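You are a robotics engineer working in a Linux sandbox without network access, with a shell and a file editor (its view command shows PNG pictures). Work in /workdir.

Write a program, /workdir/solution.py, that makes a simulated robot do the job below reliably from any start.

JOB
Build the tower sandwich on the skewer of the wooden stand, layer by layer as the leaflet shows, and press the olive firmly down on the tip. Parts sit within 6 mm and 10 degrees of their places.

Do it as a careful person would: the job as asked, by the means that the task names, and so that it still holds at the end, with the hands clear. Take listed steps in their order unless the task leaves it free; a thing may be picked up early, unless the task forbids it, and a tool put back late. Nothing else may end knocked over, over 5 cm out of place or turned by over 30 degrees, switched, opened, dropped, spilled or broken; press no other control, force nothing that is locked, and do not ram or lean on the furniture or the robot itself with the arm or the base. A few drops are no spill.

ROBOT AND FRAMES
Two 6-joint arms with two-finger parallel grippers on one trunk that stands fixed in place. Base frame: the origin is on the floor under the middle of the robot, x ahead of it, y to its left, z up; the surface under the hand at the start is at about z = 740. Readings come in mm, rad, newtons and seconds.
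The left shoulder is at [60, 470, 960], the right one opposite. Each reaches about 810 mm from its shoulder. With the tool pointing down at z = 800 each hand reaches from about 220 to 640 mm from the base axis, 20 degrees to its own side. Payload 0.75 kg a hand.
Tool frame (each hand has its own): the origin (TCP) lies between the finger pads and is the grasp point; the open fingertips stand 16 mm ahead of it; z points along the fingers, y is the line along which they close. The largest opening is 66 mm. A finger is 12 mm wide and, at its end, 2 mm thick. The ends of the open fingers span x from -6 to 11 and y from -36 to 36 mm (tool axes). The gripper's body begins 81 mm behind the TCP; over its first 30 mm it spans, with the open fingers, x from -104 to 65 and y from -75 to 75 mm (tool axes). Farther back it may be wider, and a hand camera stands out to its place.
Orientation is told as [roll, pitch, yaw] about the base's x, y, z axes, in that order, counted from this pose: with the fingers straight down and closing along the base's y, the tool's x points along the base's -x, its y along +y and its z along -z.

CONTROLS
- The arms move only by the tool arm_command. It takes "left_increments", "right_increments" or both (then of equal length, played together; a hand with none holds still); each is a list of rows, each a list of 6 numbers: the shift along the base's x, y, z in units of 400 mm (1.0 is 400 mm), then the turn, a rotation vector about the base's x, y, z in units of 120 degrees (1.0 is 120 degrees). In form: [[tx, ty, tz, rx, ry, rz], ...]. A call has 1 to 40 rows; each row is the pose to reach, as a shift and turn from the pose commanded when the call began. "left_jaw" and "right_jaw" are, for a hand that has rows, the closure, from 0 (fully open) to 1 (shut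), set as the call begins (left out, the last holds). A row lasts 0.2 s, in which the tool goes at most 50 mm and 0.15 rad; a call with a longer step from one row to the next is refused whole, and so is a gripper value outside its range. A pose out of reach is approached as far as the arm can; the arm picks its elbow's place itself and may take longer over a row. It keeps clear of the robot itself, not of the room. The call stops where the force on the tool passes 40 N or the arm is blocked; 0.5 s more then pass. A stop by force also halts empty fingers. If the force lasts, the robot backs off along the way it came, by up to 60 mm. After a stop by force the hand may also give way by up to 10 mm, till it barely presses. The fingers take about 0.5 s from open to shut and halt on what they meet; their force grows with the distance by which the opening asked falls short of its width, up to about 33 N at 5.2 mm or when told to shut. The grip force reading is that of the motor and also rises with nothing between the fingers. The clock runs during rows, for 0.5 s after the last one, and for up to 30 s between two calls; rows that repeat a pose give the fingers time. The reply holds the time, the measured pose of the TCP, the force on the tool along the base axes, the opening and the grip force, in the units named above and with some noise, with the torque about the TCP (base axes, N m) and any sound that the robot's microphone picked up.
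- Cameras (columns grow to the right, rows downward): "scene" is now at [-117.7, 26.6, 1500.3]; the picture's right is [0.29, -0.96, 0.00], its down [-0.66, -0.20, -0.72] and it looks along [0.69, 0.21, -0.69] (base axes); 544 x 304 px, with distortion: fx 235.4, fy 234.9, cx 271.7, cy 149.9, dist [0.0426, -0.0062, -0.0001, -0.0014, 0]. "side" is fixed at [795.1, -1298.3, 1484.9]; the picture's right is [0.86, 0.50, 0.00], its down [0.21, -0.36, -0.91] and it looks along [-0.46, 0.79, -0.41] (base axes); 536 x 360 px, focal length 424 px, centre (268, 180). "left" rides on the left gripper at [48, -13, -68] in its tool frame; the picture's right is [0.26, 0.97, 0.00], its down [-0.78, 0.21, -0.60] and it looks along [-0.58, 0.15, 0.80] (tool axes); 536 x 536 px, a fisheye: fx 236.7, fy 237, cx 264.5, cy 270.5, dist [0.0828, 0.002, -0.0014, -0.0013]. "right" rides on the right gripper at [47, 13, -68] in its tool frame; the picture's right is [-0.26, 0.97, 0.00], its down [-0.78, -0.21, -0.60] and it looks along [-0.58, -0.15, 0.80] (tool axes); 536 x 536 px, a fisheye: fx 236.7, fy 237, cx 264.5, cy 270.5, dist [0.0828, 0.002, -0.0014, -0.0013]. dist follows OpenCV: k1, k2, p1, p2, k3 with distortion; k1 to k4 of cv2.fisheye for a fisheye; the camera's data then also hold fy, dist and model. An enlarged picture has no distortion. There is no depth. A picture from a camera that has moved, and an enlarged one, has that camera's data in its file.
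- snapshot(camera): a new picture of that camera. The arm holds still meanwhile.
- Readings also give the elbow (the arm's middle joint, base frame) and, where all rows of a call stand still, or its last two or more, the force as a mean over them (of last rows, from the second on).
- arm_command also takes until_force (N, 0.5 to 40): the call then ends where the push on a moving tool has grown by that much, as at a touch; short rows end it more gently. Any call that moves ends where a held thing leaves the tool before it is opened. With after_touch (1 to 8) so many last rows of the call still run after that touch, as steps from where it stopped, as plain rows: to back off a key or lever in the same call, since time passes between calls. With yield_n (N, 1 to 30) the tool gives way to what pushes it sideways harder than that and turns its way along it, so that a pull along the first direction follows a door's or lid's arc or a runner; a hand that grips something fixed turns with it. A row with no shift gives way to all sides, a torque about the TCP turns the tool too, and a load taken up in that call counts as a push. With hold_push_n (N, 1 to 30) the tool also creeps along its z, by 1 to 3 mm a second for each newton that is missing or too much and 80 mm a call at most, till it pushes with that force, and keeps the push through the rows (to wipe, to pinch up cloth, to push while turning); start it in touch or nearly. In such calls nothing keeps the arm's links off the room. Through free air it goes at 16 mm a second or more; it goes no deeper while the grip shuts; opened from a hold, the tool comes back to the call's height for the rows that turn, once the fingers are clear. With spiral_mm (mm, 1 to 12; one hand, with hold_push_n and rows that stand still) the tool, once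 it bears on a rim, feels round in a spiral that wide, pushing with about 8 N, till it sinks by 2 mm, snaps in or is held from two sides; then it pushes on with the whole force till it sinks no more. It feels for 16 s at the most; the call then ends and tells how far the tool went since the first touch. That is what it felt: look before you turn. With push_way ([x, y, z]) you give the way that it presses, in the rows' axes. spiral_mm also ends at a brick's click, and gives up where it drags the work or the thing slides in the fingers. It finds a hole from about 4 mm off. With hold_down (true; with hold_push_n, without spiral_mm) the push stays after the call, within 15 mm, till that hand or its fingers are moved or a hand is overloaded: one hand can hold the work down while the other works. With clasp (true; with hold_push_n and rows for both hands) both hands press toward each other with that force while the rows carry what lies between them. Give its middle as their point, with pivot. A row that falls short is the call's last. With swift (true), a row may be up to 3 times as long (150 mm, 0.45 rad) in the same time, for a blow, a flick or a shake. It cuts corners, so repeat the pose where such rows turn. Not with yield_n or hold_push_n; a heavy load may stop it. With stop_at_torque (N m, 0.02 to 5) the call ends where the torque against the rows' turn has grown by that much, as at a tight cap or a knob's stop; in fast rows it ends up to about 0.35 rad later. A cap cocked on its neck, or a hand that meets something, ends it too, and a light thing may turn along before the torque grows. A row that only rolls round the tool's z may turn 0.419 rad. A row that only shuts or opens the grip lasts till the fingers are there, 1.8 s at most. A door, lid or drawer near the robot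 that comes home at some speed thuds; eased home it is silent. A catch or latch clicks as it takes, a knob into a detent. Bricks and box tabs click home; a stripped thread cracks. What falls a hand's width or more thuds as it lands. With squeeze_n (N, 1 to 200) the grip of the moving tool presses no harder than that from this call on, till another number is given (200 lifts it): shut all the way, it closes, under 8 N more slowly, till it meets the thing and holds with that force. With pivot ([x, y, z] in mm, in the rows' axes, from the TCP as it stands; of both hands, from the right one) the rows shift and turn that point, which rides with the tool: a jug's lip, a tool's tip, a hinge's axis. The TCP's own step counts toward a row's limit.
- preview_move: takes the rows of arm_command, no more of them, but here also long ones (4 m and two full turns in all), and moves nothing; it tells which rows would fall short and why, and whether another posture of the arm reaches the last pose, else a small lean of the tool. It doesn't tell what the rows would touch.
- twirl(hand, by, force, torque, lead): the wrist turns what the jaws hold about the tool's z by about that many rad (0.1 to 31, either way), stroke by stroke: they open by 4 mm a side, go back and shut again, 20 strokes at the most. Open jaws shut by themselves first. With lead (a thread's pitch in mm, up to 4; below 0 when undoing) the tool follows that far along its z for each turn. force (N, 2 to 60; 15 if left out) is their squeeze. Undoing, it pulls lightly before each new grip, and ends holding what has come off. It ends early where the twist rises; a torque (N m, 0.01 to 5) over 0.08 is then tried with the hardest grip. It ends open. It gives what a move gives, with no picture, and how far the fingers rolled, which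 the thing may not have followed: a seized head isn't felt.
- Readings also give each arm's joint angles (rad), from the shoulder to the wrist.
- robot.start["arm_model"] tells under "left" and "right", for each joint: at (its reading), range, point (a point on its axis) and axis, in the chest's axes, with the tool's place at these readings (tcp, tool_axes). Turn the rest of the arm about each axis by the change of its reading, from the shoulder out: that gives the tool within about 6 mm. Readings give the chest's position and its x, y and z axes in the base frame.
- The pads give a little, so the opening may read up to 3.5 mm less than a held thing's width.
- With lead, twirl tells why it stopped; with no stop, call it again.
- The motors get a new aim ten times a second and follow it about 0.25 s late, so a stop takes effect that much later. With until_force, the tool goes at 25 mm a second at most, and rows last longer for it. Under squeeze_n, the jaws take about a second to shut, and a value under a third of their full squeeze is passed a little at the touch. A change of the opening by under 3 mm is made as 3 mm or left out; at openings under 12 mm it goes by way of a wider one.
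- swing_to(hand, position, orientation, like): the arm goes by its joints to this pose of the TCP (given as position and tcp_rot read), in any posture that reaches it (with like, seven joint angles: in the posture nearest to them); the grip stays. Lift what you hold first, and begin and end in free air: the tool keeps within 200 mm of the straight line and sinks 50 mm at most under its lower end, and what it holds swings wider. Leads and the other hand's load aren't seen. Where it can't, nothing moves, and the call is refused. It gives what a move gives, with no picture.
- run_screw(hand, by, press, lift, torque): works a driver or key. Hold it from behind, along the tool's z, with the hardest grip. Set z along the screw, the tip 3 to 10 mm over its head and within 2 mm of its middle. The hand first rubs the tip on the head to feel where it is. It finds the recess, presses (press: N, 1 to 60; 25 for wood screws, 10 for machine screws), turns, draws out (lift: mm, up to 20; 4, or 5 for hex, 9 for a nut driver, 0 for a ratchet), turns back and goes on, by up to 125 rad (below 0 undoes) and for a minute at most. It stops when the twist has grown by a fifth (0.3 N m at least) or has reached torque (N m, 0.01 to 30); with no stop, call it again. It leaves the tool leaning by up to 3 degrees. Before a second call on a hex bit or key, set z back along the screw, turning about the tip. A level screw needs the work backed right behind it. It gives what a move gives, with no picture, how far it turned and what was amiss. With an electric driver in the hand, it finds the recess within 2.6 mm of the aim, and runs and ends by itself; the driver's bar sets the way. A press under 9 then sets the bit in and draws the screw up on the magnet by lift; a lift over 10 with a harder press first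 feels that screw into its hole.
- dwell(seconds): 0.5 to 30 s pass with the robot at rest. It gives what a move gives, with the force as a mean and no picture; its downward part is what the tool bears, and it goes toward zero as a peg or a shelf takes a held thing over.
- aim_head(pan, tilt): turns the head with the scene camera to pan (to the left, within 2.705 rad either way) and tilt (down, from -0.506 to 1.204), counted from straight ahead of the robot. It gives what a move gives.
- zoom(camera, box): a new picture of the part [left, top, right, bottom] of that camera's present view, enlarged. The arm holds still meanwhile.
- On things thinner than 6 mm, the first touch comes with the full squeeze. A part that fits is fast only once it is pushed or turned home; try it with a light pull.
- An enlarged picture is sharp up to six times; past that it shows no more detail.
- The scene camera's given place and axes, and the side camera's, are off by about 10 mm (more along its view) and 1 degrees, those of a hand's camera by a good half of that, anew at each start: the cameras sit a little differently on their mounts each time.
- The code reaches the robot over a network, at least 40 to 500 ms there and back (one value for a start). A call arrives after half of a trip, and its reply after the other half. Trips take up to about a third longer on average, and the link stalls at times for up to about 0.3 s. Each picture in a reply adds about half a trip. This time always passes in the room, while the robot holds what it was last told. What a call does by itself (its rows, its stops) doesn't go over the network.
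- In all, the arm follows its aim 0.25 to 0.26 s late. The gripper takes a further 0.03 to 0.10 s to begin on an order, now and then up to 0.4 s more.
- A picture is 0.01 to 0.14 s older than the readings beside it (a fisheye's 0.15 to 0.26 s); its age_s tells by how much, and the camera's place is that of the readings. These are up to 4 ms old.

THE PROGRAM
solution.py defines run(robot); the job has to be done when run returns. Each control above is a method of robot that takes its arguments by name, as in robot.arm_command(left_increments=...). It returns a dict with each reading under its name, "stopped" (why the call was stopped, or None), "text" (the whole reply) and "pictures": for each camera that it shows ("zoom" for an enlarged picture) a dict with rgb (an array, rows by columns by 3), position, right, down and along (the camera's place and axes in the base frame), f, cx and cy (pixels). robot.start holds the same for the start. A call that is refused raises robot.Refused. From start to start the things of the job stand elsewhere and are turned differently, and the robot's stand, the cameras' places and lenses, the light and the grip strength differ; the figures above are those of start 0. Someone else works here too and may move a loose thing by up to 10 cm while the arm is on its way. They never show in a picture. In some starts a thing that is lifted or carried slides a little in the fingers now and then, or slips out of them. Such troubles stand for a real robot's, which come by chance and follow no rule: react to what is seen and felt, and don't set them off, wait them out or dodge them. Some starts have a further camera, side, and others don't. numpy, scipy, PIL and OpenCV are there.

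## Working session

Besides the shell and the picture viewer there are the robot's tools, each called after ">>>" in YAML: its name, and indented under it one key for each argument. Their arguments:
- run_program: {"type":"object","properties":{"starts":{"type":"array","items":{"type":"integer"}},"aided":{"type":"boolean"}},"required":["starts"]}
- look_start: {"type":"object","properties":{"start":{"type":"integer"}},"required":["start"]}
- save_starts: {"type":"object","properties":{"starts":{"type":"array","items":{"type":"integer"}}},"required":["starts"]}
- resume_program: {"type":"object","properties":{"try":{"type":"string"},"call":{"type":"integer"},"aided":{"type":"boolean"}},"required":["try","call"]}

Start 0 reads:
clock: 0.0
left_position: [334.0, 118.6, 1035.3]
left_tcp_rot: [0.009, 0.007, 0.0]
left_force: [0.3, -0.4, 0.5]
left_moment: [-0.02, -0.02, -0.03]
left_width: 66.0
left_gripper_force: 0.0
left_joint angles: [0.909, 0.309, 0.0, 1.237, 0.0, 1.607, 0.908]
left_elbow: [151.1, 353.0, 1228.0]
right_position: [369.2, -196.4, 1006.5]
right_tcp_rot: [-0.009, 0.007, 0.0]
right_force: [0.3, 0.2, 0.1]
right_moment: [-0.01, -0.03, -0.02]
right_width: 66.0
right_gripper_force: 0.1
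right_joint angles: [0.724, 0.197, 0.0, 1.494, 0.0, 1.461, 0.723]
right_elbow: [147.9, -392.0, 1242.0]
chest position: [0.0, -0.1, 959.9]
chest axes: [[1.0, 0.0, 0.0], [0.0, 1.0, 0.0], [0.0, 0.0, 1.0]]
head pan, tilt: [0.29, 0.764]
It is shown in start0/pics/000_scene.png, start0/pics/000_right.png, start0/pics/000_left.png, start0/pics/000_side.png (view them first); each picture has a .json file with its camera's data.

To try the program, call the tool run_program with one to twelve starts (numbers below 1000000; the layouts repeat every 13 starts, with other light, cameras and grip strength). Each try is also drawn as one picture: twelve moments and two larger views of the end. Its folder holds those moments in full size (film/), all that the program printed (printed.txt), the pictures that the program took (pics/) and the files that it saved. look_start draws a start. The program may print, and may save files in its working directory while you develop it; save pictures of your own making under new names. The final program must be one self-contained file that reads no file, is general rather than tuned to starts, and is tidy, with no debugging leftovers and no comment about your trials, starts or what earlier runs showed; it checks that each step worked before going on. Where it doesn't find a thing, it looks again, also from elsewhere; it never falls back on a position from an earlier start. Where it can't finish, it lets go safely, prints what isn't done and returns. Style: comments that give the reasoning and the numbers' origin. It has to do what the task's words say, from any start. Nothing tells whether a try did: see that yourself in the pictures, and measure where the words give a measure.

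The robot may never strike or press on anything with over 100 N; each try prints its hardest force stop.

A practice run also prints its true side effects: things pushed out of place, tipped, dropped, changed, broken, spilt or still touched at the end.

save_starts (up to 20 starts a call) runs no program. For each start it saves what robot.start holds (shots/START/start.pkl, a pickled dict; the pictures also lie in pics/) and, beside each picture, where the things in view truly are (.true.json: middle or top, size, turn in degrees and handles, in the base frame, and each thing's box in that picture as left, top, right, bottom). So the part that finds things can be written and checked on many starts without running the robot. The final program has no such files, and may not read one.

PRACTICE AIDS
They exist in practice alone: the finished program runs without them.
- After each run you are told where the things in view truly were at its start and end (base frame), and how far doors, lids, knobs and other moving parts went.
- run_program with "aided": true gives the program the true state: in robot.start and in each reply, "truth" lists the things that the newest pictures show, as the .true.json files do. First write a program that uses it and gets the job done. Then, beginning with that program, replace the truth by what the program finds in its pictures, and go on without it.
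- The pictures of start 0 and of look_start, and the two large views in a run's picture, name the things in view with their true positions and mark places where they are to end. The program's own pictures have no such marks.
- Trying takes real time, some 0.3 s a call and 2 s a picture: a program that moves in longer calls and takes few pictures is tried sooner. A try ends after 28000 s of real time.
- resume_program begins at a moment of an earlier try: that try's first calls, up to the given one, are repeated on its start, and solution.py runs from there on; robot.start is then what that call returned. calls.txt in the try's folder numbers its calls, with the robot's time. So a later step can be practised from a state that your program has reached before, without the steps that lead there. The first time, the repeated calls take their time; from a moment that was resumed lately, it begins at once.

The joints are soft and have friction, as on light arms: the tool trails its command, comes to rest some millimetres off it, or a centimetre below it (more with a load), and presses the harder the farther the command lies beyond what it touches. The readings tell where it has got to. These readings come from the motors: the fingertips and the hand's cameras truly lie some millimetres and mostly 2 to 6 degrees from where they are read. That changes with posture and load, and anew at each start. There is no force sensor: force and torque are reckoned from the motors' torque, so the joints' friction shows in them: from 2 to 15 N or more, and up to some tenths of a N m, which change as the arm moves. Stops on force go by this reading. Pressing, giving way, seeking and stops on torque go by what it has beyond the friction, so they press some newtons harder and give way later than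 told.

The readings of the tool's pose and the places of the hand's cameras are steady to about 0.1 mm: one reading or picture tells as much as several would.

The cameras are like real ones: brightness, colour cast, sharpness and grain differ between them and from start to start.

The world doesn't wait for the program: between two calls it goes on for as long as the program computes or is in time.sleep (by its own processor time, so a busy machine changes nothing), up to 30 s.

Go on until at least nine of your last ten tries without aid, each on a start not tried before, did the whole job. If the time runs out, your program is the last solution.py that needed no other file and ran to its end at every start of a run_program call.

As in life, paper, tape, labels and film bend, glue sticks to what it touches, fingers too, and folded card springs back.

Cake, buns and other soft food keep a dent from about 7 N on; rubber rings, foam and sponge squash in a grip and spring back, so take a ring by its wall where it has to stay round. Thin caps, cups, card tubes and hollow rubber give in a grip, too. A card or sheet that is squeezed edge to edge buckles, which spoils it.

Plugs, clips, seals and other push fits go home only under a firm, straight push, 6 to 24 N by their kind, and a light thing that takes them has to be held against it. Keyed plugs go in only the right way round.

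```bash
cd /workdir; ls -laR . | head -50; for f in start0/pics/*.json; do echo $f; cat $f; echo; done; nproc; free -g; python3 -c "import cv2, scipy, numpy; print(cv2.__version__, scipy.__version__, numpy.__version__)"; python3 --version
```

```text
.:
total 16
drwxr-xr-x  4 agent agent 4096 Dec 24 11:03 .
drwxr-xr-x 22 root  root  4096 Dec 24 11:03 ..
drwxr-xr-x  2 agent agent 4096 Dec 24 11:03 pics
drwxr-xr-x  3 agent agent 4096 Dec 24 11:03 start0

./pics:
total 8
drwxr-xr-x 2 agent agent 4096 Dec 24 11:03 .
drwxr-xr-x 4 agent agent 4096 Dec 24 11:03 ..

./start0:
total 12
drwxr-xr-x 3 agent agent 4096 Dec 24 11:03 .
drwxr-xr-x 4 agent agent 4096 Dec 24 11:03 ..
drwxr-xr-x 2 agent agent 4096 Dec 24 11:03 pics

./start0/pics:
total 1328
drwxr-xr-x 2 agent agent   4096 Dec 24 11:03 .
drwxr-xr-x 3 agent agent   4096 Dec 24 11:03 ..
-rw-r--r-- 1 agent agent    272 Jan  1  1970 000_left.json
-rw-r--r-- 1 agent agent 360599 Jan  1  1970 000_left.png
-rw-r--r-- 1 agent agent    275 Jan  1  1970 000_right.json
-rw-r--r-- 1 agent agent 402481 Jan  1  1970 000_right.png
-rw-r--r-- 1 agent agent    274 Jan  1  1970 000_scene.json
-rw-r--r-- 1 agent agent 260486 Jan  1  1970 000_scene.png
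-rw-r--r-- 1 agent agent    197 Jan  1  1970 000_side.json
-rw-r--r-- 1 agent agent 302895 Jan  1  1970 000_side.png
start0/pics/000_left.json
{"position": [287.5, 105.1, 1104.2], "right": [-0.2557, 0.9667, 0.0125], "down": [0.7804, 0.1987, 0.5929], "along": [0.5707, 0.1612, -0.8052], "f": 236.7, "cx": 264.5, "cy": 270.5, "fy": 237.0, "dist": [0.0828, 0.002, -0.0014, -0.0013], "model": "fisheye", "age_s": 0.167}
start0/pics/000_right.json
{"position": [321.7, -183.2, 1075.0], "right": [0.2557, 0.9668, -0.0081], "down": [0.7805, -0.2014, 0.5918], "along": [0.5705, -0.1577, -0.8061], "f": 236.7, "cx": 264.5, "cy": 270.5, "fy": 237.0, "dist": [0.0828, 0.002, -0.0014, -0.0013], "model": "fisheye", "age_s": 0.233}
start0/pics/000_scene.json
{"position": [-117.7, 26.6, 1500.3], "right": [0.2854, -0.9584, 0.0], "down": [-0.6632, -0.1975, -0.7219], "along": [0.6919, 0.206, -0.692], "f": 235.4, "cx": 271.7, "cy": 149.9, "fy": 234.9, "dist": [0.0426, -0.0062, -0.0001, -0.0014, 0], "model": "radial", "age_s": 0.028}
start0/pics/000_side.json
{"position": [795.1, -1298.3, 1484.9], "right": [0.8646, 0.5025, 0.0], "down": [0.2079, -0.3578, -0.9104], "along": [-0.4574, 0.7871, -0.4138], "f": 424.3, "cx": 268.0, "cy": 180.0, "age_s": 0.079}
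2
               total        used        free      shared  buff/cache   available
Mem:               3           0           3           0           0           3
Swap:              0           0           0
4.12.0 1.16.1 2.3.5
Python 3.13.15
```

View /workdir/start0/pics/000_scene.png

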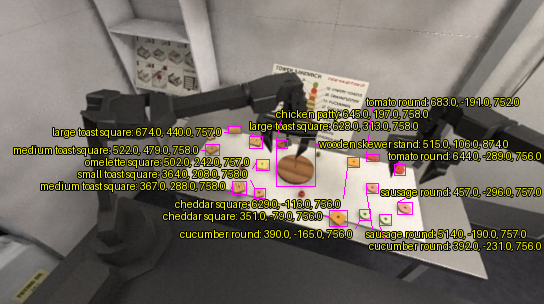

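View /workdir/start0/pics/000_right.png

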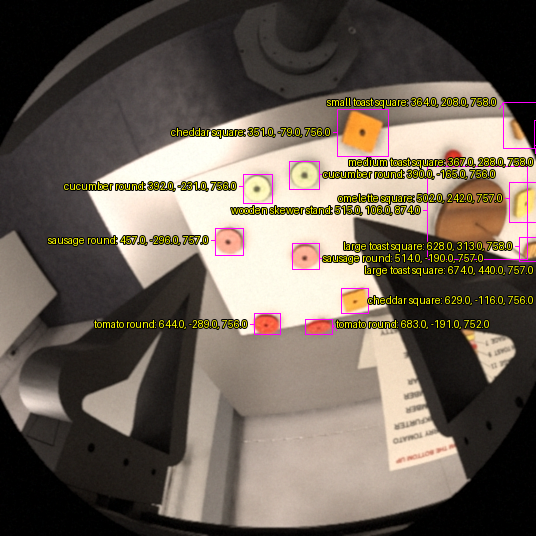

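View /workdir/start0/pics/000_left.png

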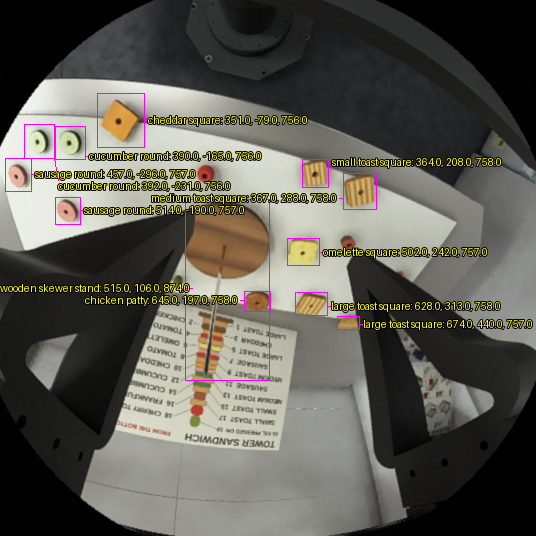

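View /workdir/start0/pics/000_side.png

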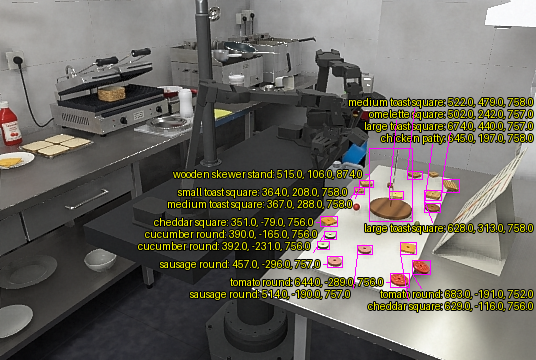

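>>> save_starts:
  starts: [0,1,2,3,4,5,6,7,8,9,10,11,12]

```text
shots/0: start.pkl, pics/000_scene.true.json, pics/000_right.true.json, pics/000_left.true.json, pics/000_side.true.json
shots/1: start.pkl, pics/000_scene.true.json, pics/000_right.true.json, pics/000_left.true.json, pics/000_side.true.json
shots/2: start.pkl, pics/000_scene.true.json, pics/000_right.true.json, pics/000_left.true.json, pics/000_side.true.json
shots/3: start.pkl, pics/000_scene.true.json, pics/000_right.true.json, pics/000_left.true.json, pics/000_side.true.json
shots/4: start.pkl, pics/000_scene.true.json, pics/000_right.true.json, pics/000_left.true.json, pics/000_side.true.json
shots/5: start.pkl, pics/000_scene.true.json, pics/000_right.true.json, pics/000_left.true.json, pics/000_side.true.json
shots/6: start.pkl, pics/000_scene.true.json, pics/000_right.true.json, pics/000_left.true.json, pics/000_side.true.json
shots/7: start.pkl, pics/000_scene.true.json, pics/000_right.true.json, pics/000_left.true.json, pics/000_side.true.json
shots/8: start.pkl, pics/000_scene.true.json, pics/000_right.true.json, pics/000_left.true.json, pics/000_side.true.json
shots/9: start.pkl, pics/000_scene.true.json, pics/000_right.true.json, pics/000_left.true.json, pics/000_side.true.json
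shots/10: start.pkl, pics/000_scene.true.json, pics/000_right.true.json, pics/000_left.true.json, pics/000_side.true.json
shots/11: start.pkl, pics/000_scene.true.json, pics/000_right.true.json, pics/000_left.true.json, pics/000_side.true.json
shots/12: start.pkl, pics/000_scene.true.json, pics/000_right.true.json, pics/000_left.true.json, pics/000_side.true.json
```

```bash
cd /workdir; ls -la shots/0 shots/0/pics; cat shots/0/pics/000_scene.true.json; echo; python3 -c "
import pickle
s=pickle.load(open('shots/0/start.pkl','rb'))
for k,v in s.items():
    if k=='pictures':
        for c,p in v.items(): print(c,{a:(b if a!='rgb' else b.shape) for a,b in p.items()})
    else: print(k,':',v)
"
```

```text
shots/0:
total 2752
drwxr-xr-x  3 agent agent    4096 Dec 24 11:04 .
drwxr-xr-x 15 agent agent    4096 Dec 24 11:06 ..
drwxr-xr-x  2 agent agent    4096 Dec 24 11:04 pics
-rw-r--r--  1 agent agent 2804149 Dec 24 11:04 start.pkl

shots/0/pics:
total 1284
drwxr-xr-x 2 agent agent   4096 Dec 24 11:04 .
drwxr-xr-x 3 agent agent   4096 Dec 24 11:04 ..
-rw-r--r-- 1 agent agent    272 Jan  1  1970 000_left.json
-rw-r--r-- 1 agent agent 348557 Jan  1  1970 000_left.png
-rw-r--r-- 1 agent agent   2691 Jan  1  1970 000_left.true.json
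-rw-r--r-- 1 agent agent    275 Jan  1  1970 000_right.json
-rw-r--r-- 1 agent agent 392854 Jan  1  1970 000_right.png
-rw-r--r-- 1 agent agent   2760 Jan  1  1970 000_right.true.json
-rw-r--r-- 1 agent agent    274 Jan  1  1970 000_scene.json
-rw-r--r-- 1 agent agent 244363 Jan  1  1970 000_scene.png
-rw-r--r-- 1 agent agent   2818 Jan  1  1970 000_scene.true.json
-rw-r--r-- 1 agent agent    197 Jan  1  1970 000_side.json
-rw-r--r-- 1 agent agent 280071 Jan  1  1970 000_side.png
-rw-r--r-- 1 agent agent   2818 Jan  1  1970 000_side.true.json
{"time_s": 0.0, "things": [{"name": "wooden skewer stand", "centre": [515.0, 106.0, 874.0], "size": [150.0, 150.0, 245.0], "yaw": 87.0, "tilt": 0, "foot_top_z": [752.0, 997.0], "box": [276, 137, 315, 186]}, {"name": "large toast square", "centre": [628.0, 313.0, 758.0], "size": [55.0, 55.0, 12.0], "yaw": -92.0, "tilt": 0, "foot_top_z": [752.0, 764.0], "box": [249, 136, 262, 148]}, {"name": "chicken patty", "centre": [645.0, 197.0, 758.0], "size": [54.0, 54.0, 13.0], "yaw": 87.0, "tilt": 0, "foot_top_z": [752.0, 765.0], "box": [276, 140, 287, 148]}, {"name": "cheddar square", "centre": [351.0, -79.0, 756.0], "size": [44.0, 44.0, 9.0], "yaw": 150.0, "tilt": 0, "foot_top_z": [752.0, 761.0], "box": [329, 210, 347, 226]}, {"name": "tomato round", "centre": [644.0, -289.0, 756.0], "size": [50.0, 50.0, 9.0], "yaw": -111.0, "tilt": 0, "foot_top_z": [752.0, 761.0], "box": [394, 164, 405, 175]}, {"name": "large toast square", "centre": [674.0, 440.0, 757.0], "size": [55.0, 55.0, 12.0], "yaw": -151.0, "tilt": 19, "foot_top_z": [739.0, 775.0], "box": [228, 126, 241, 133]}, {"name": "omelette square", "centre": [502.0, 242.0, 757.0], "size": [49.0, 49.0, 11.0], "yaw": 10.0, "tilt": 0, "foot_top_z": [752.0, 763.0], "box": [256, 159, 269, 170]}, {"name":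 "sausage round", "centre": [457.0, -296.0, 757.0], "size": [42.0, 42.0, 10.0], "yaw": 160.0, "tilt": 0, "foot_top_z": [752.0, 762.0], "box": [397, 202, 412, 214]}, {"name": "tomato round", "centre": [683.0, -191.0, 752.0], "size": [50.0, 50.0, 9.0], "yaw": 71.0, "tilt": 19, "foot_top_z": [738.0, 767.0], "box": [366, 154, 379, 161]}, {"name": "medium toast square", "centre": [367.0, 288.0, 758.0], "size": [45.0, 45.0, 12.0], "yaw": 124.0, "tilt": 0, "foot_top_z": [752.0, 764.0], "box": [232, 181, 246, 194]}, {"name": "cheddar square", "centre": [629.0, -116.0, 756.0], "size": [44.0, 44.0, 9.0], "yaw": -83.0, "tilt": 0, "foot_top_z": [752.0, 761.0], "box": [347, 157, 359, 167]}, {"name": "sausage round", "centre": [514.0, -190.0, 757.0], "size": [42.0, 42.0, 10.0], "yaw": -2.0, "tilt": 0, "foot_top_z": [752.0, 762.0], "box": [366, 183, 378, 193]}, {"name": "cucumber round", "centre": [392.0, -231.0, 756.0], "size": [37.0, 37.0, 9.0], "yaw": 80.0, "tilt": 0, "foot_top_z": [752.0, 761.0], "box": [379, 214, 391, 225]}, {"name": "medium toast square", "centre": [522.0, 479.0, 758.0], "size": [45.0, 45.0, 12.0], "yaw": -121.0, "tilt": 0, "foot_top_z": [752.0, 764.0], "box": [205, 144, 219, 155]}, {"name": "cucumber round", "centre": [390.0, -165.0, 756.0], "size": [37.0, 37.0, 9.0], "yaw": 51.0, "tilt": 0, "foot_top_z": [752.0, 761.0], "box": [359, 209, 370, 220]}, {"name": "small toast square", "centre": [364.0, 208.0, 758.0], "size": [34.0, 34.0, 12.0], "yaw": 119.0, "tilt": 0, "foot_top_z": [752.0, 764.0], "box": [254, 188, 265, 198]}]}
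stopped : None
text : clock: 0.0
left_position: [334.0, 118.6, 1035.3]
left_tcp_rot: [0.009, 0.007, 0.0]
left_force: [0.3, -0.4, 0.5]
left_moment: [-0.02, -0.02, -0.03]
left_width: 66.0
left_gripper_force: 0.0
left_joint angles: [0.909, 0.309, 0.0, 1.237, 0.0, 1.607, 0.908]
left_elbow: [151.1, 353.0, 1228.0]
right_position: [369.2, -196.4, 1006.5]
right_tcp_rot: [-0.009, 0.007, 0.0]
right_force: [0.3, 0.2, 0.1]
right_moment: [-0.01, -0.03, -0.02]
right_width: 66.0
right_gripper_force: 0.1
right_joint angles: [0.724, 0.197, 0.0, 1.494, 0.0, 1.461, 0.723]
right_elbow: [147.9, -392.0, 1242.0]
chest position: [0.0, -0.1, 959.9]
chest axes: [[1.0, 0.0, 0.0], [0.0, 1.0, 0.0], [0.0, 0.0, 1.0]]
head pan, tilt: [0.29, 0.764]
clock : 0.0
left_position : [334.0, 118.6, 1035.3]
left_tcp_rot : [0.009, 0.007, 0.0]
left_force : [0.3, -0.4, 0.5]
left_moment : [-0.02, -0.02, -0.03]
left_width : 66.0
left_gripper_force : 0.0
left_joint angles : [0.909, 0.309, 0.0, 1.237, 0.0, 1.607, 0.908]
left_elbow : [151.1, 353.0, 1228.0]
right_position : [369.2, -196.4, 1006.5]
right_tcp_rot : [-0.009, 0.007, 0.0]
right_force : [0.3, 0.2, 0.1]
right_moment : [-0.01, -0.03, -0.02]
right_width : 66.0
right_gripper_force : 0.1
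right_joint angles : [0.724, 0.197, 0.0, 1.494, 0.0, 1.461, 0.723]
right_elbow : [147.9, -392.0, 1242.0]
chest position : [0.0, -0.1, 959.9]
chest axes : [[1.0, 0.0, 0.0], [0.0, 1.0, 0.0], [0.0, 0.0, 1.0]]
head pan, tilt : [0.29, 0.764]
scene {'position': array([-117.7,   26.6, 1500.3]), 'right': array([ 0.2854, -0.9584,  0.    ]), 'down': array([-0.6632, -0.1975, -0.7219]), 'along': array([ 0.6919,  0.206 , -0.692 ]), 'f': 235.4, 'cx': 271.7, 'cy': 149.9, 'fy': 234.9, 'dist': array([ 0.0426, -0.0062, -0.0001, -0.0014,  0.    ]), 'model': 'radial', 'age_s': 0.028, 'rgb': (304, 544, 3)}
right {'position': array([ 321.7, -183.2, 1075. ]), 'right': array([ 0.2557,  0.9668, -0.0081]), 'down': array([ 0.7805, -0.2014,  0.5918]), 'along': array([ 0.5705, -0.1577, -0.8061]), 'f': 236.7, 'cx': 264.5, 'cy': 270.5, 'fy': 237.0, 'dist': array([ 0.0828,  0.002 , -0.0014, -0.0013]), 'model': 'fisheye', 'age_s': 0.233, 'rgb': (536, 536, 3)}
left {'position': array([ 287.5,  105.1, 1104.2]), 'right': array([-0.2557,  0.9667,  0.0125]), 'down': array([0.7804, 0.1987, 0.5929]), 'along': array([ 0.5707,  0.1612, -0.8052]), 'f': 236.7, 'cx': 264.5, 'cy': 270.5, 'fy': 237.0, 'dist': array([ 0.0828,  0.002 , -0.0014, -0.0013]), 'model': 'fisheye', 'age_s': 0.167, 'rgb': (536, 536, 3)}
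side {'position': array([  795.1, -1298.3,  1484.9]), 'right': array([0.8646, 0.5025, 0.    ]), 'down': array([ 0.2079, -0.3578, -0.9104]), 'along': array([-0.4574,  0.7871, -0.4138]), 'f': 424.3, 'cx': 268.0, 'cy': 180.0, 'age_s': 0.079, 'rgb': (360, 536, 3)}
arm_model : {'left': {'at': [0.90844, 0.3091, 0.0, 1.23744, 0.00052, 1.60692, 0.90775], 'range': [[-3.05433, 3.05433], [-1.81514, 1.22173], [0.0, 0.0], [0.03491, 3.10669], [-3.05433, 3.05433], [-1.8326, 2.19911], [-3.05433, 3.05433]], 'point': [[60.0, 470.0, -48.0], [60.0, 470.0, 0.0], [60.0, 470.0, 0.0], [151.0, 353.3, 267.7], [274.0, 195.6, 272.5], [335.4, 116.8, 274.9], [334.6, 117.7, 170.2]], 'axis': [[0.0, 0.0, -1.0], [0.7886, 0.6149, 0.0], [0.0, 0.0, 0.0], [0.7886, 0.6149, 0.0], [-0.6148, 0.7883, -0.0242], [0.7886, 0.6149, -0.0005], [0.0078, -0.0091, 0.9999]], 'slides': [False, False, False, False, False, False, False], 'tcp': [334.0, 118.6, 75.2], 'tool_axes': [[-1.0, -0.0001, 0.007], [-0.0001, 1.0, 0.0091], [-0.007, 0.0091, -0.9999]]}, 'right': {'at': [0.72484, 0.19757, 0.0, 1.4947, -0.00035, 1.46102, 0.72309], 'range': [[-3.05433, 3.05433], [-1.81514, 1.22173], [0.0, 0.0], [0.03491, 3.10669], [-3.05433, 3.05433], [-1.8326, 2.19911], [-3.05433, 3.05433]], 'point': [[60.0, -470.0, -48.1], [60.0, -470.0, 0.0], [60.0, -470.0, 0.0], [147.8, -392.2, 282.5], [296.4, -260.6, 258.2], [370.7, -194.8, 246.1], [369.8, -195.7, 141.3]], 'axis': [[0.0, 0.0, 1.0], [-0.663, 0.7486, 0.0], [0.0, 0.0, 0.0], [-0.663, 0.7486, 0.0], [0.7431, 0.6581, -0.1213], [-0.663, 0.7486, -0.0004], [-0.0086, -0.0081, -0.9999]], 'slides': [False, False, False, False, False, False, False], 'tcp': [369.1, -196.4, 46.4], 'tool_axes': [[-1.0, -0.0009, 0.0078], [-0.0009, 1.0, -0.0081], [-0.0078, -0.0081, -0.9999]]}}
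```

```bash
cd /workdir; mkdir -p dev/out; cat > dev/truth.py <<'E'
import json,glob,sys
for s in range(13):
    seen={}
    for f in glob.glob(f'shots/{s}/pics/*.true.json'):
        for t in json.load(open(f))['things']:
            seen[(t['name'],tuple(t['centre']))]=t
    print('start',s,len(seen))
    for k in sorted(seen):
        t=seen[k]; print('   ',t['name'],t['centre'],t['size'],t['yaw'],t['tilt'],t['foot_top_z'],{a:b for a,b in t.items() if a not in('name','centre','size','yaw','tilt','foot_top_z','box')})
E
python3 dev/truth.py | head -150
python3 -c "
from PIL import Image
import numpy as np
for c in ['scene','left','right','side']:
    im=Image.open(f'shots/0/pics/000_{c}.png'); im.resize((im.width*2,im.height*2),Image.LANCZOS).save(f'dev/out/s0_{c}.png')
"
```

```text
start 0 16
    cheddar square [351.0, -79.0, 756.0] [44.0, 44.0, 9.0] 150.0 0 [752.0, 761.0] {}
    cheddar square [629.0, -116.0, 756.0] [44.0, 44.0, 9.0] -83.0 0 [752.0, 761.0] {}
    chicken patty [645.0, 197.0, 758.0] [54.0, 54.0, 13.0] 87.0 0 [752.0, 765.0] {}
    cucumber round [390.0, -165.0, 756.0] [37.0, 37.0, 9.0] 51.0 0 [752.0, 761.0] {}
    cucumber round [392.0, -231.0, 756.0] [37.0, 37.0, 9.0] 80.0 0 [752.0, 761.0] {}
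    large toast square [628.0, 313.0, 758.0] [55.0, 55.0, 12.0] -92.0 0 [752.0, 764.0] {}
    large toast square [674.0, 440.0, 757.0] [55.0, 55.0, 12.0] -151.0 19 [739.0, 775.0] {}
    medium toast square [367.0, 288.0, 758.0] [45.0, 45.0, 12.0] 124.0 0 [752.0, 764.0] {}
    medium toast square [522.0, 479.0, 758.0] [45.0, 45.0, 12.0] -121.0 0 [752.0, 764.0] {}
    omelette square [502.0, 242.0, 757.0] [49.0, 49.0, 11.0] 10.0 0 [752.0, 763.0] {}
    sausage round [457.0, -296.0, 757.0] [42.0, 42.0, 10.0] 160.0 0 [752.0, 762.0] {}
    sausage round [514.0, -190.0, 757.0] [42.0, 42.0, 10.0] -2.0 0 [752.0, 762.0] {}
    small toast square [364.0, 208.0, 758.0] [34.0, 34.0, 12.0] 119.0 0 [752.0, 764.0] {}
    tomato round [644.0, -289.0, 756.0] [50.0, 50.0, 9.0] -111.0 0 [752.0, 761.0] {}
    tomato round [683.0, -191.0, 752.0] [50.0, 50.0, 9.0] 71.0 19 [738.0, 767.0] {}
    wooden skewer stand [515.0, 106.0, 874.0] [150.0, 150.0, 245.0] 87.0 0 [752.0, 997.0] {}
start 1 16
    cheddar square [377.0, -94.0, 756.0] [44.0, 44.0, 9.0] 174.0 0 [752.0, 761.0] {}
    cheddar square [575.0, 133.0, 756.0] [44.0, 44.0, 9.0] -136.0 0 [752.0, 761.0] {}
    chicken patty [573.0, 295.0, 758.0] [54.0, 54.0, 13.0] 19.0 0 [752.0, 765.0] {}
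    cucumber round [335.0, -239.0, 756.0] [37.0, 37.0, 9.0] -141.0 0 [752.0, 761.0] {}
    cucumber round [335.0, -166.0, 756.0] [37.0, 37.0, 9.0] 122.0 0 [752.0, 761.0] {}
    large toast square [582.0, 508.0, 758.0] [55.0, 55.0, 12.0] -30.0 0 [752.0, 764.0] {}
    large toast square [672.0, 383.0, 746.0] [55.0, 55.0, 12.0] 153.0 0 [740.0, 752.0] {}
    medium toast square [445.0, 519.0, 758.0] [45.0, 45.0, 12.0] 51.0 0 [752.0, 764.0] {}
    medium toast square [449.0, 336.0, 758.0] [45.0, 45.0, 12.0] -108.0 0 [752.0, 764.0] {}
    omelette square [465.0, 245.0, 757.0] [49.0, 49.0, 11.0] -91.0 0 [752.0, 763.0] {}
    sausage round [429.0, -257.0, 757.0] [42.0, 42.0, 10.0] 173.0 0 [752.0, 762.0] {}
    sausage round [497.0, -244.0, 757.0] [42.0, 42.0, 10.0] 85.0 0 [752.0, 762.0] {}
    small toast square [296.0, 421.0, 757.0] [34.0, 34.0, 12.0] -126.0 31 [739.0, 774.0] {}
    tomato round [541.0, -163.0, 756.0] [50.0, 50.0, 9.0] -103.0 0 [752.0, 761.0] {}
    tomato round [588.0, -286.0, 756.0] [50.0, 50.0, 9.0] 63.0 0 [752.0, 761.0] {}
    wooden skewer stand [384.0, 118.0, 874.0] [150.0, 150.0, 245.0] -81.0 0 [752.0, 997.0] {}
start 2 16
    cheddar square [294.0, -53.0, 754.0] [44.0, 44.0, 9.0] 129.0 20 [740.0, 769.0] {}
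    cheddar square [710.0, -192.0, 744.0] [44.0, 44.0, 9.0] 87.0 0 [740.0, 749.0] {}
    chicken patty [573.0, 150.0, 758.0] [54.0, 54.0, 13.0] -103.0 0 [752.0, 765.0] {}
    cucumber round [375.0, -160.0, 756.0] [37.0, 37.0, 9.0] -86.0 0 [752.0, 761.0] {}
    cucumber round [419.0, -307.0, 756.0] [37.0, 37.0, 9.0] -5.0 0 [752.0, 761.0] {}
    large toast square [610.0, 513.0, 758.0] [55.0, 55.0, 12.0] 53.0 0 [752.0, 764.0] {}
    large toast square [705.0, 395.0, 746.0] [55.0, 55.0, 12.0] 20.0 0 [740.0, 752.0] {}
    medium toast square [305.0, 372.0, 758.0] [45.0, 45.0, 12.0] -100.0 0 [752.0, 764.0] {}
    medium toast square [475.0, 419.0, 758.0] [45.0, 45.0, 12.0] -43.0 0 [752.0, 764.0] {}
    omelette square [449.0, 230.0, 757.0] [49.0, 49.0, 11.0] -114.0 0 [752.0, 763.0] {}
    sausage round [364.0, -219.0, 757.0] [42.0, 42.0, 10.0] -100.0 0 [752.0, 762.0] {}
    sausage round [611.0, -315.0, 757.0] [42.0, 42.0, 10.0] 6.0 0 [752.0, 762.0] {}
    small toast square [314.0, 16.0, 758.0] [34.0, 34.0, 12.0] -128.0 0 [752.0, 764.0] {}
    tomato round [535.0, -241.0, 756.0] [50.0, 50.0, 9.0] 157.0 0 [752.0, 761.0] {}
    tomato round [560.0, -160.0, 756.0] [50.0, 50.0, 9.0] -91.0 0 [752.0, 761.0] {}
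    wooden skewer stand [450.0, 90.0, 874.0] [150.0, 150.0, 245.0] -90.0 0 [752.0, 997.0] {}
start 3 16
    cheddar square [417.0, -122.0, 756.0] [44.0, 44.0, 9.0] 20.0 0 [752.0, 761.0] {}
    cheddar square [542.0, -80.0, 756.0] [44.0, 44.0, 9.0] 158.0 0 [752.0, 761.0] {}
    chicken patty [538.0, 217.0, 758.0] [54.0, 54.0, 13.0] 110.0 0 [752.0, 765.0] {}
    cucumber round [374.0, -305.0, 756.0] [37.0, 37.0, 9.0] 81.0 0 [752.0, 761.0] {}
    cucumber round [387.0, -240.0, 756.0] [37.0, 37.0, 9.0] -82.0 0 [752.0, 761.0] {}
    large toast square [507.0, 513.0, 758.0] [55.0, 55.0, 12.0] -66.0 0 [752.0, 764.0] {}
    large toast square [577.0, 337.0, 758.0] [55.0, 55.0, 12.0] 77.0 0 [752.0, 764.0] {}
    medium toast square [306.0, 376.0, 758.0] [45.0, 45.0, 12.0] -171.0 0 [752.0, 764.0] {}
    medium toast square [475.0, 351.0, 758.0] [45.0, 45.0, 12.0] -28.0 0 [752.0, 764.0] {}
    omelette square [392.0, 294.0, 757.0] [49.0, 49.0, 11.0] 59.0 0 [752.0, 763.0] {}
    sausage round [322.0, -225.0, 757.0] [42.0, 42.0, 10.0] 102.0 0 [752.0, 762.0] {}
    sausage round [454.0, -263.0, 757.0] [42.0, 42.0, 10.0] -123.0 0 [752.0, 762.0] {}
    small toast square [336.0, 115.0, 758.0] [34.0, 34.0, 12.0] 12.0 0 [752.0, 764.0] {}
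    tomato round [554.0, -218.0, 756.0] [50.0, 50.0, 9.0] 115.0 0 [752.0, 761.0] {}
    tomato round [627.0, -171.0, 754.0] [50.0, 50.0, 9.0] 88.0 23 [740.0, 768.0] {}
    wooden skewer stand [450.0, 90.0, 874.0] [150.0, 150.0, 245.0] -90.0 0 [752.0, 997.0] {}
start 4 16
    cheddar square [291.0, -118.0, 756.0] [44.0, 44.0, 9.0] -23.0 0 [752.0, 761.0] {}
    cheddar square [508.0, -113.0, 756.0] [44.0, 44.0, 9.0] 87.0 0 [752.0, 761.0] {}
    chicken patty [568.0, 125.0, 758.0] [54.0, 54.0, 13.0] -171.0 0 [752.0, 765.0] {}
    cucumber round [357.0, -358.0, 756.0] [37.0, 37.0, 9.0] -108.0 0 [752.0, 761.0] {}
    cucumber round [383.0, -280.0, 756.0] [37.0, 37.0, 9.0] -64.0 0 [752.0, 761.0] {}
    large toast square [546.0, 339.0, 758.0] [55.0, 55.0, 12.0] -113.0 0 [752.0, 764.0] {}
    large toast square [677.0, 368.0, 746.0] [55.0, 55.0, 12.0] -16.0 0 [740.0, 752.0] {}
    medium toast square [345.0, 414.0, 758.0] [45.0, 45.0, 12.0] -12.0 0 [752.0, 764.0] {}
    medium toast square [358.0, 284.0, 758.0] [45.0, 45.0, 12.0] 104.0 0 [752.0, 764.0] {}
    omelette square [468.0, 204.0, 757.0] [49.0, 49.0, 11.0] 125.0 0 [752.0, 763.0] {}
    sausage round [430.0, -363.0, 757.0] [42.0, 42.0, 10.0] 164.0 0 [752.0, 762.0] {}
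    sausage round [474.0, -231.0, 757.0] [42.0, 42.0, 10.0] -141.0 0 [752.0, 762.0] {}
    small toast square [297.0, 94.0, 758.0] [34.0, 34.0, 12.0] -158.0 0 [752.0, 764.0] {}
    tomato round [543.0, -211.0, 756.0] [50.0, 50.0, 9.0] -92.0 0 [752.0, 761.0] {}
    tomato round [608.0, -321.0, 754.0] [50.0, 50.0, 9.0] 58.0 23 [736.0, 771.0] {}
    wooden skewer stand [438.0, 41.0, 874.0] [150.0, 150.0, 245.0] -91.0 0 [752.0, 997.0] {}
start 5 16
    cheddar square [420.0, -51.0, 756.0] [44.0, 44.0, 9.0] 157.0 0 [752.0, 761.0] {}
    cheddar square [698.0, -204.0, 744.0] [44.0, 44.0, 9.0] 18.0 0 [740.0, 749.0] {}
    chicken patty [703.0, 405.0, 746.0] [54.0, 54.0, 13.0] -83.0 0 [740.0, 753.0] {}
    cucumber round [315.0, -138.0, 756.0] [37.0, 37.0, 9.0] 156.0 0 [752.0, 761.0] {}
    cucumber round [318.0, -230.0, 756.0] [37.0, 37.0, 9.0] 106.0 0 [752.0, 761.0] {}
    large toast square [484.0, 569.0, 758.0] [55.0, 55.0, 12.0] -150.0 0 [752.0, 764.0] {}
    large toast square [699.0, 515.0, 746.0] [55.0, 55.0, 12.0] -79.0 0 [740.0, 752.0] {}
    medium toast square [388.0, 390.0, 758.0] [45.0, 45.0, 12.0] -142.0 0 [752.0, 764.0] {}
    medium toast square [428.0, 470.0, 758.0] [45.0, 45.0, 12.0] -106.0 0 [752.0, 764.0] {}
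    omelette square [479.0, 292.0, 757.0] [49.0, 49.0, 11.0] 7.0 0 [752.0, 763.0] {}
    sausage round [389.0, -258.0, 757.0] [42.0, 42.0, 10.0] 11.0 0 [752.0, 762.0] {}
    sausage round [457.0, -254.0, 757.0] [42.0, 42.0, 10.0] -147.0 0 [752.0, 762.0] {}
    small toast square [314.0, 410.0, 758.0] [34.0, 34.0, 12.0] -53.0 0 [752.0, 764.0] {}
    tomato round [497.0, -120.0, 756.0] [50.0, 50.0, 9.0] 133.0 0 [752.0, 761.0] {}
    tomato round [601.0, -111.0, 756.0] [50.0, 50.0, 9.0] -89.0 0 [752.0, 761.0] {}
    wooden skewer stand [434.0, 127.0, 874.0] [150.0, 150.0, 245.0] 76.0 0 [752.0, 997.0] {}
start 6 16
    cheddar square [438.0, -141.0, 756.0] [44.0, 44.0, 9.0] -174.0 0 [752.0, 761.0] {}
    cheddar square [748.0, -283.0, 744.0] [44.0, 44.0, 9.0] 32.0 0 [740.0, 749.0] {}
    chicken patty [608.0, 86.0, 758.0] [54.0, 54.0, 13.0] -121.0 0 [752.0, 765.0] {}
    cucumber round [381.0, -265.0, 756.0] [37.0, 37.0, 9.0] 86.0 0 [752.0, 761.0] {}
    cucumber round [655.0, -339.0, 756.0] [37.0, 37.0, 9.0] 10.0 0 [752.0, 761.0] {}
    large toast square [600.0, 293.0, 758.0] [55.0, 55.0, 12.0] -89.0 0 [752.0, 764.0] {}
    large toast square [625.0, 472.0, 758.0] [55.0, 55.0, 12.0] -50.0 0 [752.0, 764.0] {}
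    medium toast square [426.0, 390.0, 758.0] [45.0, 45.0, 12.0] -109.0 0 [752.0, 764.0] {}
    medium toast square [505.0, 292.0, 758.0] [45.0, 45.0, 12.0] -89.0 0 [752.0, 764.0] {}
    omelette square [506.0, 197.0, 757.0] [49.0, 49.0, 11.0] -90.0 0 [752.0, 763.0] {}
    sausage round [465.0, -275.0, 757.0] [42.0, 42.0, 10.0] 64.0 0 [752.0, 762.0] {}
    sausage round [511.0, -356.0, 757.0] [42.0, 42.0, 10.0] -128.0 0 [752.0, 762.0] {}
    small toast square [405.0, 236.0, 758.0] [34.0, 34.0, 12.0] 133.0 0 [752.0, 764.0] {}
    tomato round [372.0, -368.0, 756.0] [50.0, 50.0, 9.0] 56.0 0 [752.0, 761.0] {}
    tomato round [628.0, -223.0, 756.0] [50.0, 50.0, 9.0] 165.0 0 [752.0, 761.0] {}
    wooden skewer stand [450.0, -2.0, 874.0] [150.0, 150.0, 245.0] -115.0 0 [752.0, 997.0] {}
start 7 16
    cheddar square [309.0, 65.0, 756.0] [44.0, 44.0, 9.0] -17.0 0 [752.0, 761.0] {}
    cheddar square [644.0, -204.0, 751.0] [44.0, 44.0, 9.0] -75.0 15 [740.0, 762.0] {}
    chicken patty [586.0, 137.0, 758.0] [54.0, 54.0, 13.0] -80.0 0 [752.0, 765.0] {}
    cucumber round [331.0, -310.0, 756.0] [37.0, 37.0, 9.0] -65.0 0 [752.0, 761.0] {}
    cucumber round [436.0, -163.0, 756.0] [37.0, 37.0, 9.0] -68.0 0 [752.0, 761.0] {}
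    large toast square [549.0, 493.0, 758.0] [55.0, 55.0, 12.0] -87.0 0 [752.0, 764.0] {}
    large toast square [560.0, 340.0, 758.0] [55.0, 55.0, 12.0] -90.0 0 [752.0, 764.0] {}
    medium toast square [301.0, 431.0, 758.0] [45.0, 45.0, 12.0] 35.0 0 [752.0, 764.0] {}
    medium toast square [460.0, 399.0, 758.0] [45.0, 45.0, 12.0] -54.0 0 [752.0, 764.0] {}
    omelette square [400.0, 233.0, 757.0] [49.0, 49.0, 11.0] -42.0 0 [752.0, 763.0] {}
    sausage round [370.0, -195.0, 757.0] [42.0, 42.0, 10.0] 26.0 0 [752.0, 762.0] {}
    sausage round [557.0, -315.0, 757.0] [42.0, 42.0, 10.0] -13.0 0 [752.0, 762.0] {}
    small toast square [301.0, 348.0, 758.0] [34.0, 34.0, 12.0] -4.0 0 [752.0, 764.0] {}
    tomato round [556.0, -184.0, 756.0] [50.0, 50.0, 9.0] -137.0 0 [752.0, 761.0] {}
    tomato round [627.0, -315.0, 754.0] [50.0, 50.0, 9.0] 72.0 23 [737.0, 770.0] {}
    wooden skewer stand [450.0, 90.0, 874.0] [150.0, 150.0, 245.0] -90.0 0 [752.0, 997.0] {}
start 8 16
    cheddar square [465.0, -167.0, 756.0] [44.0, 44.0, 9.0] 30.0 0 [752.0, 761.0] {}
    cheddar square [606.0, 84.0, 756.0] [44.0, 44.0, 9.0] 64.0 0 [752.0, 761.0] {}
    chicken patty [620.0, 197.0, 758.0] [54.0, 54.0, 13.0] -179.0 0 [752.0, 765.0] {}
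    cucumber round [380.0, -318.0, 756.0] [37.0, 37.0, 9.0] -138.0 0 [752.0, 761.0] {}
    cucumber round [431.0, -257.0, 756.0] [37.0, 37.0, 9.0] 0.0 0 [752.0, 761.0] {}
    large toast square [531.0, 503.0, 758.0] [55.0, 55.0, 12.0] -43.0 0 [752.0, 764.0] {}
    large toast square [601.0, 332.0, 758.0] [55.0, 55.0, 12.0] -90.0 0 [752.0, 764.0] {}
    medium toast square [345.0, 360.0, 758.0] [45.0, 45.0, 12.0] 78.0 0 [752.0, 764.0] {}
    medium toast square [432.0, 519.0, 758.0] [45.0, 45.0, 12.0] -93.0 0 [752.0, 764.0] {}
    omelette square [506.0, 238.0, 757.0] [49.0, 49.0, 11.0] -91.0 0 [752.0, 763.0] {}
    sausage round [505.0, -296.0, 757.0] [42.0, 42.0, 10.0] 1.0 0 [752.0, 762.0] {}
    sausage round [562.0, -189.0, 757.0] [42.0, 42.0, 10.0] -75.0 0 [752.0, 762.0] {}
    small toast square [345.0, 479.0, 758.0] [34.0, 34.0, 12.0] -87.0 0 [752.0, 764.0] {}Exception ignored on flushing sys.stdout:
BrokenPipeError: [Errno 32] Broken pipe
```

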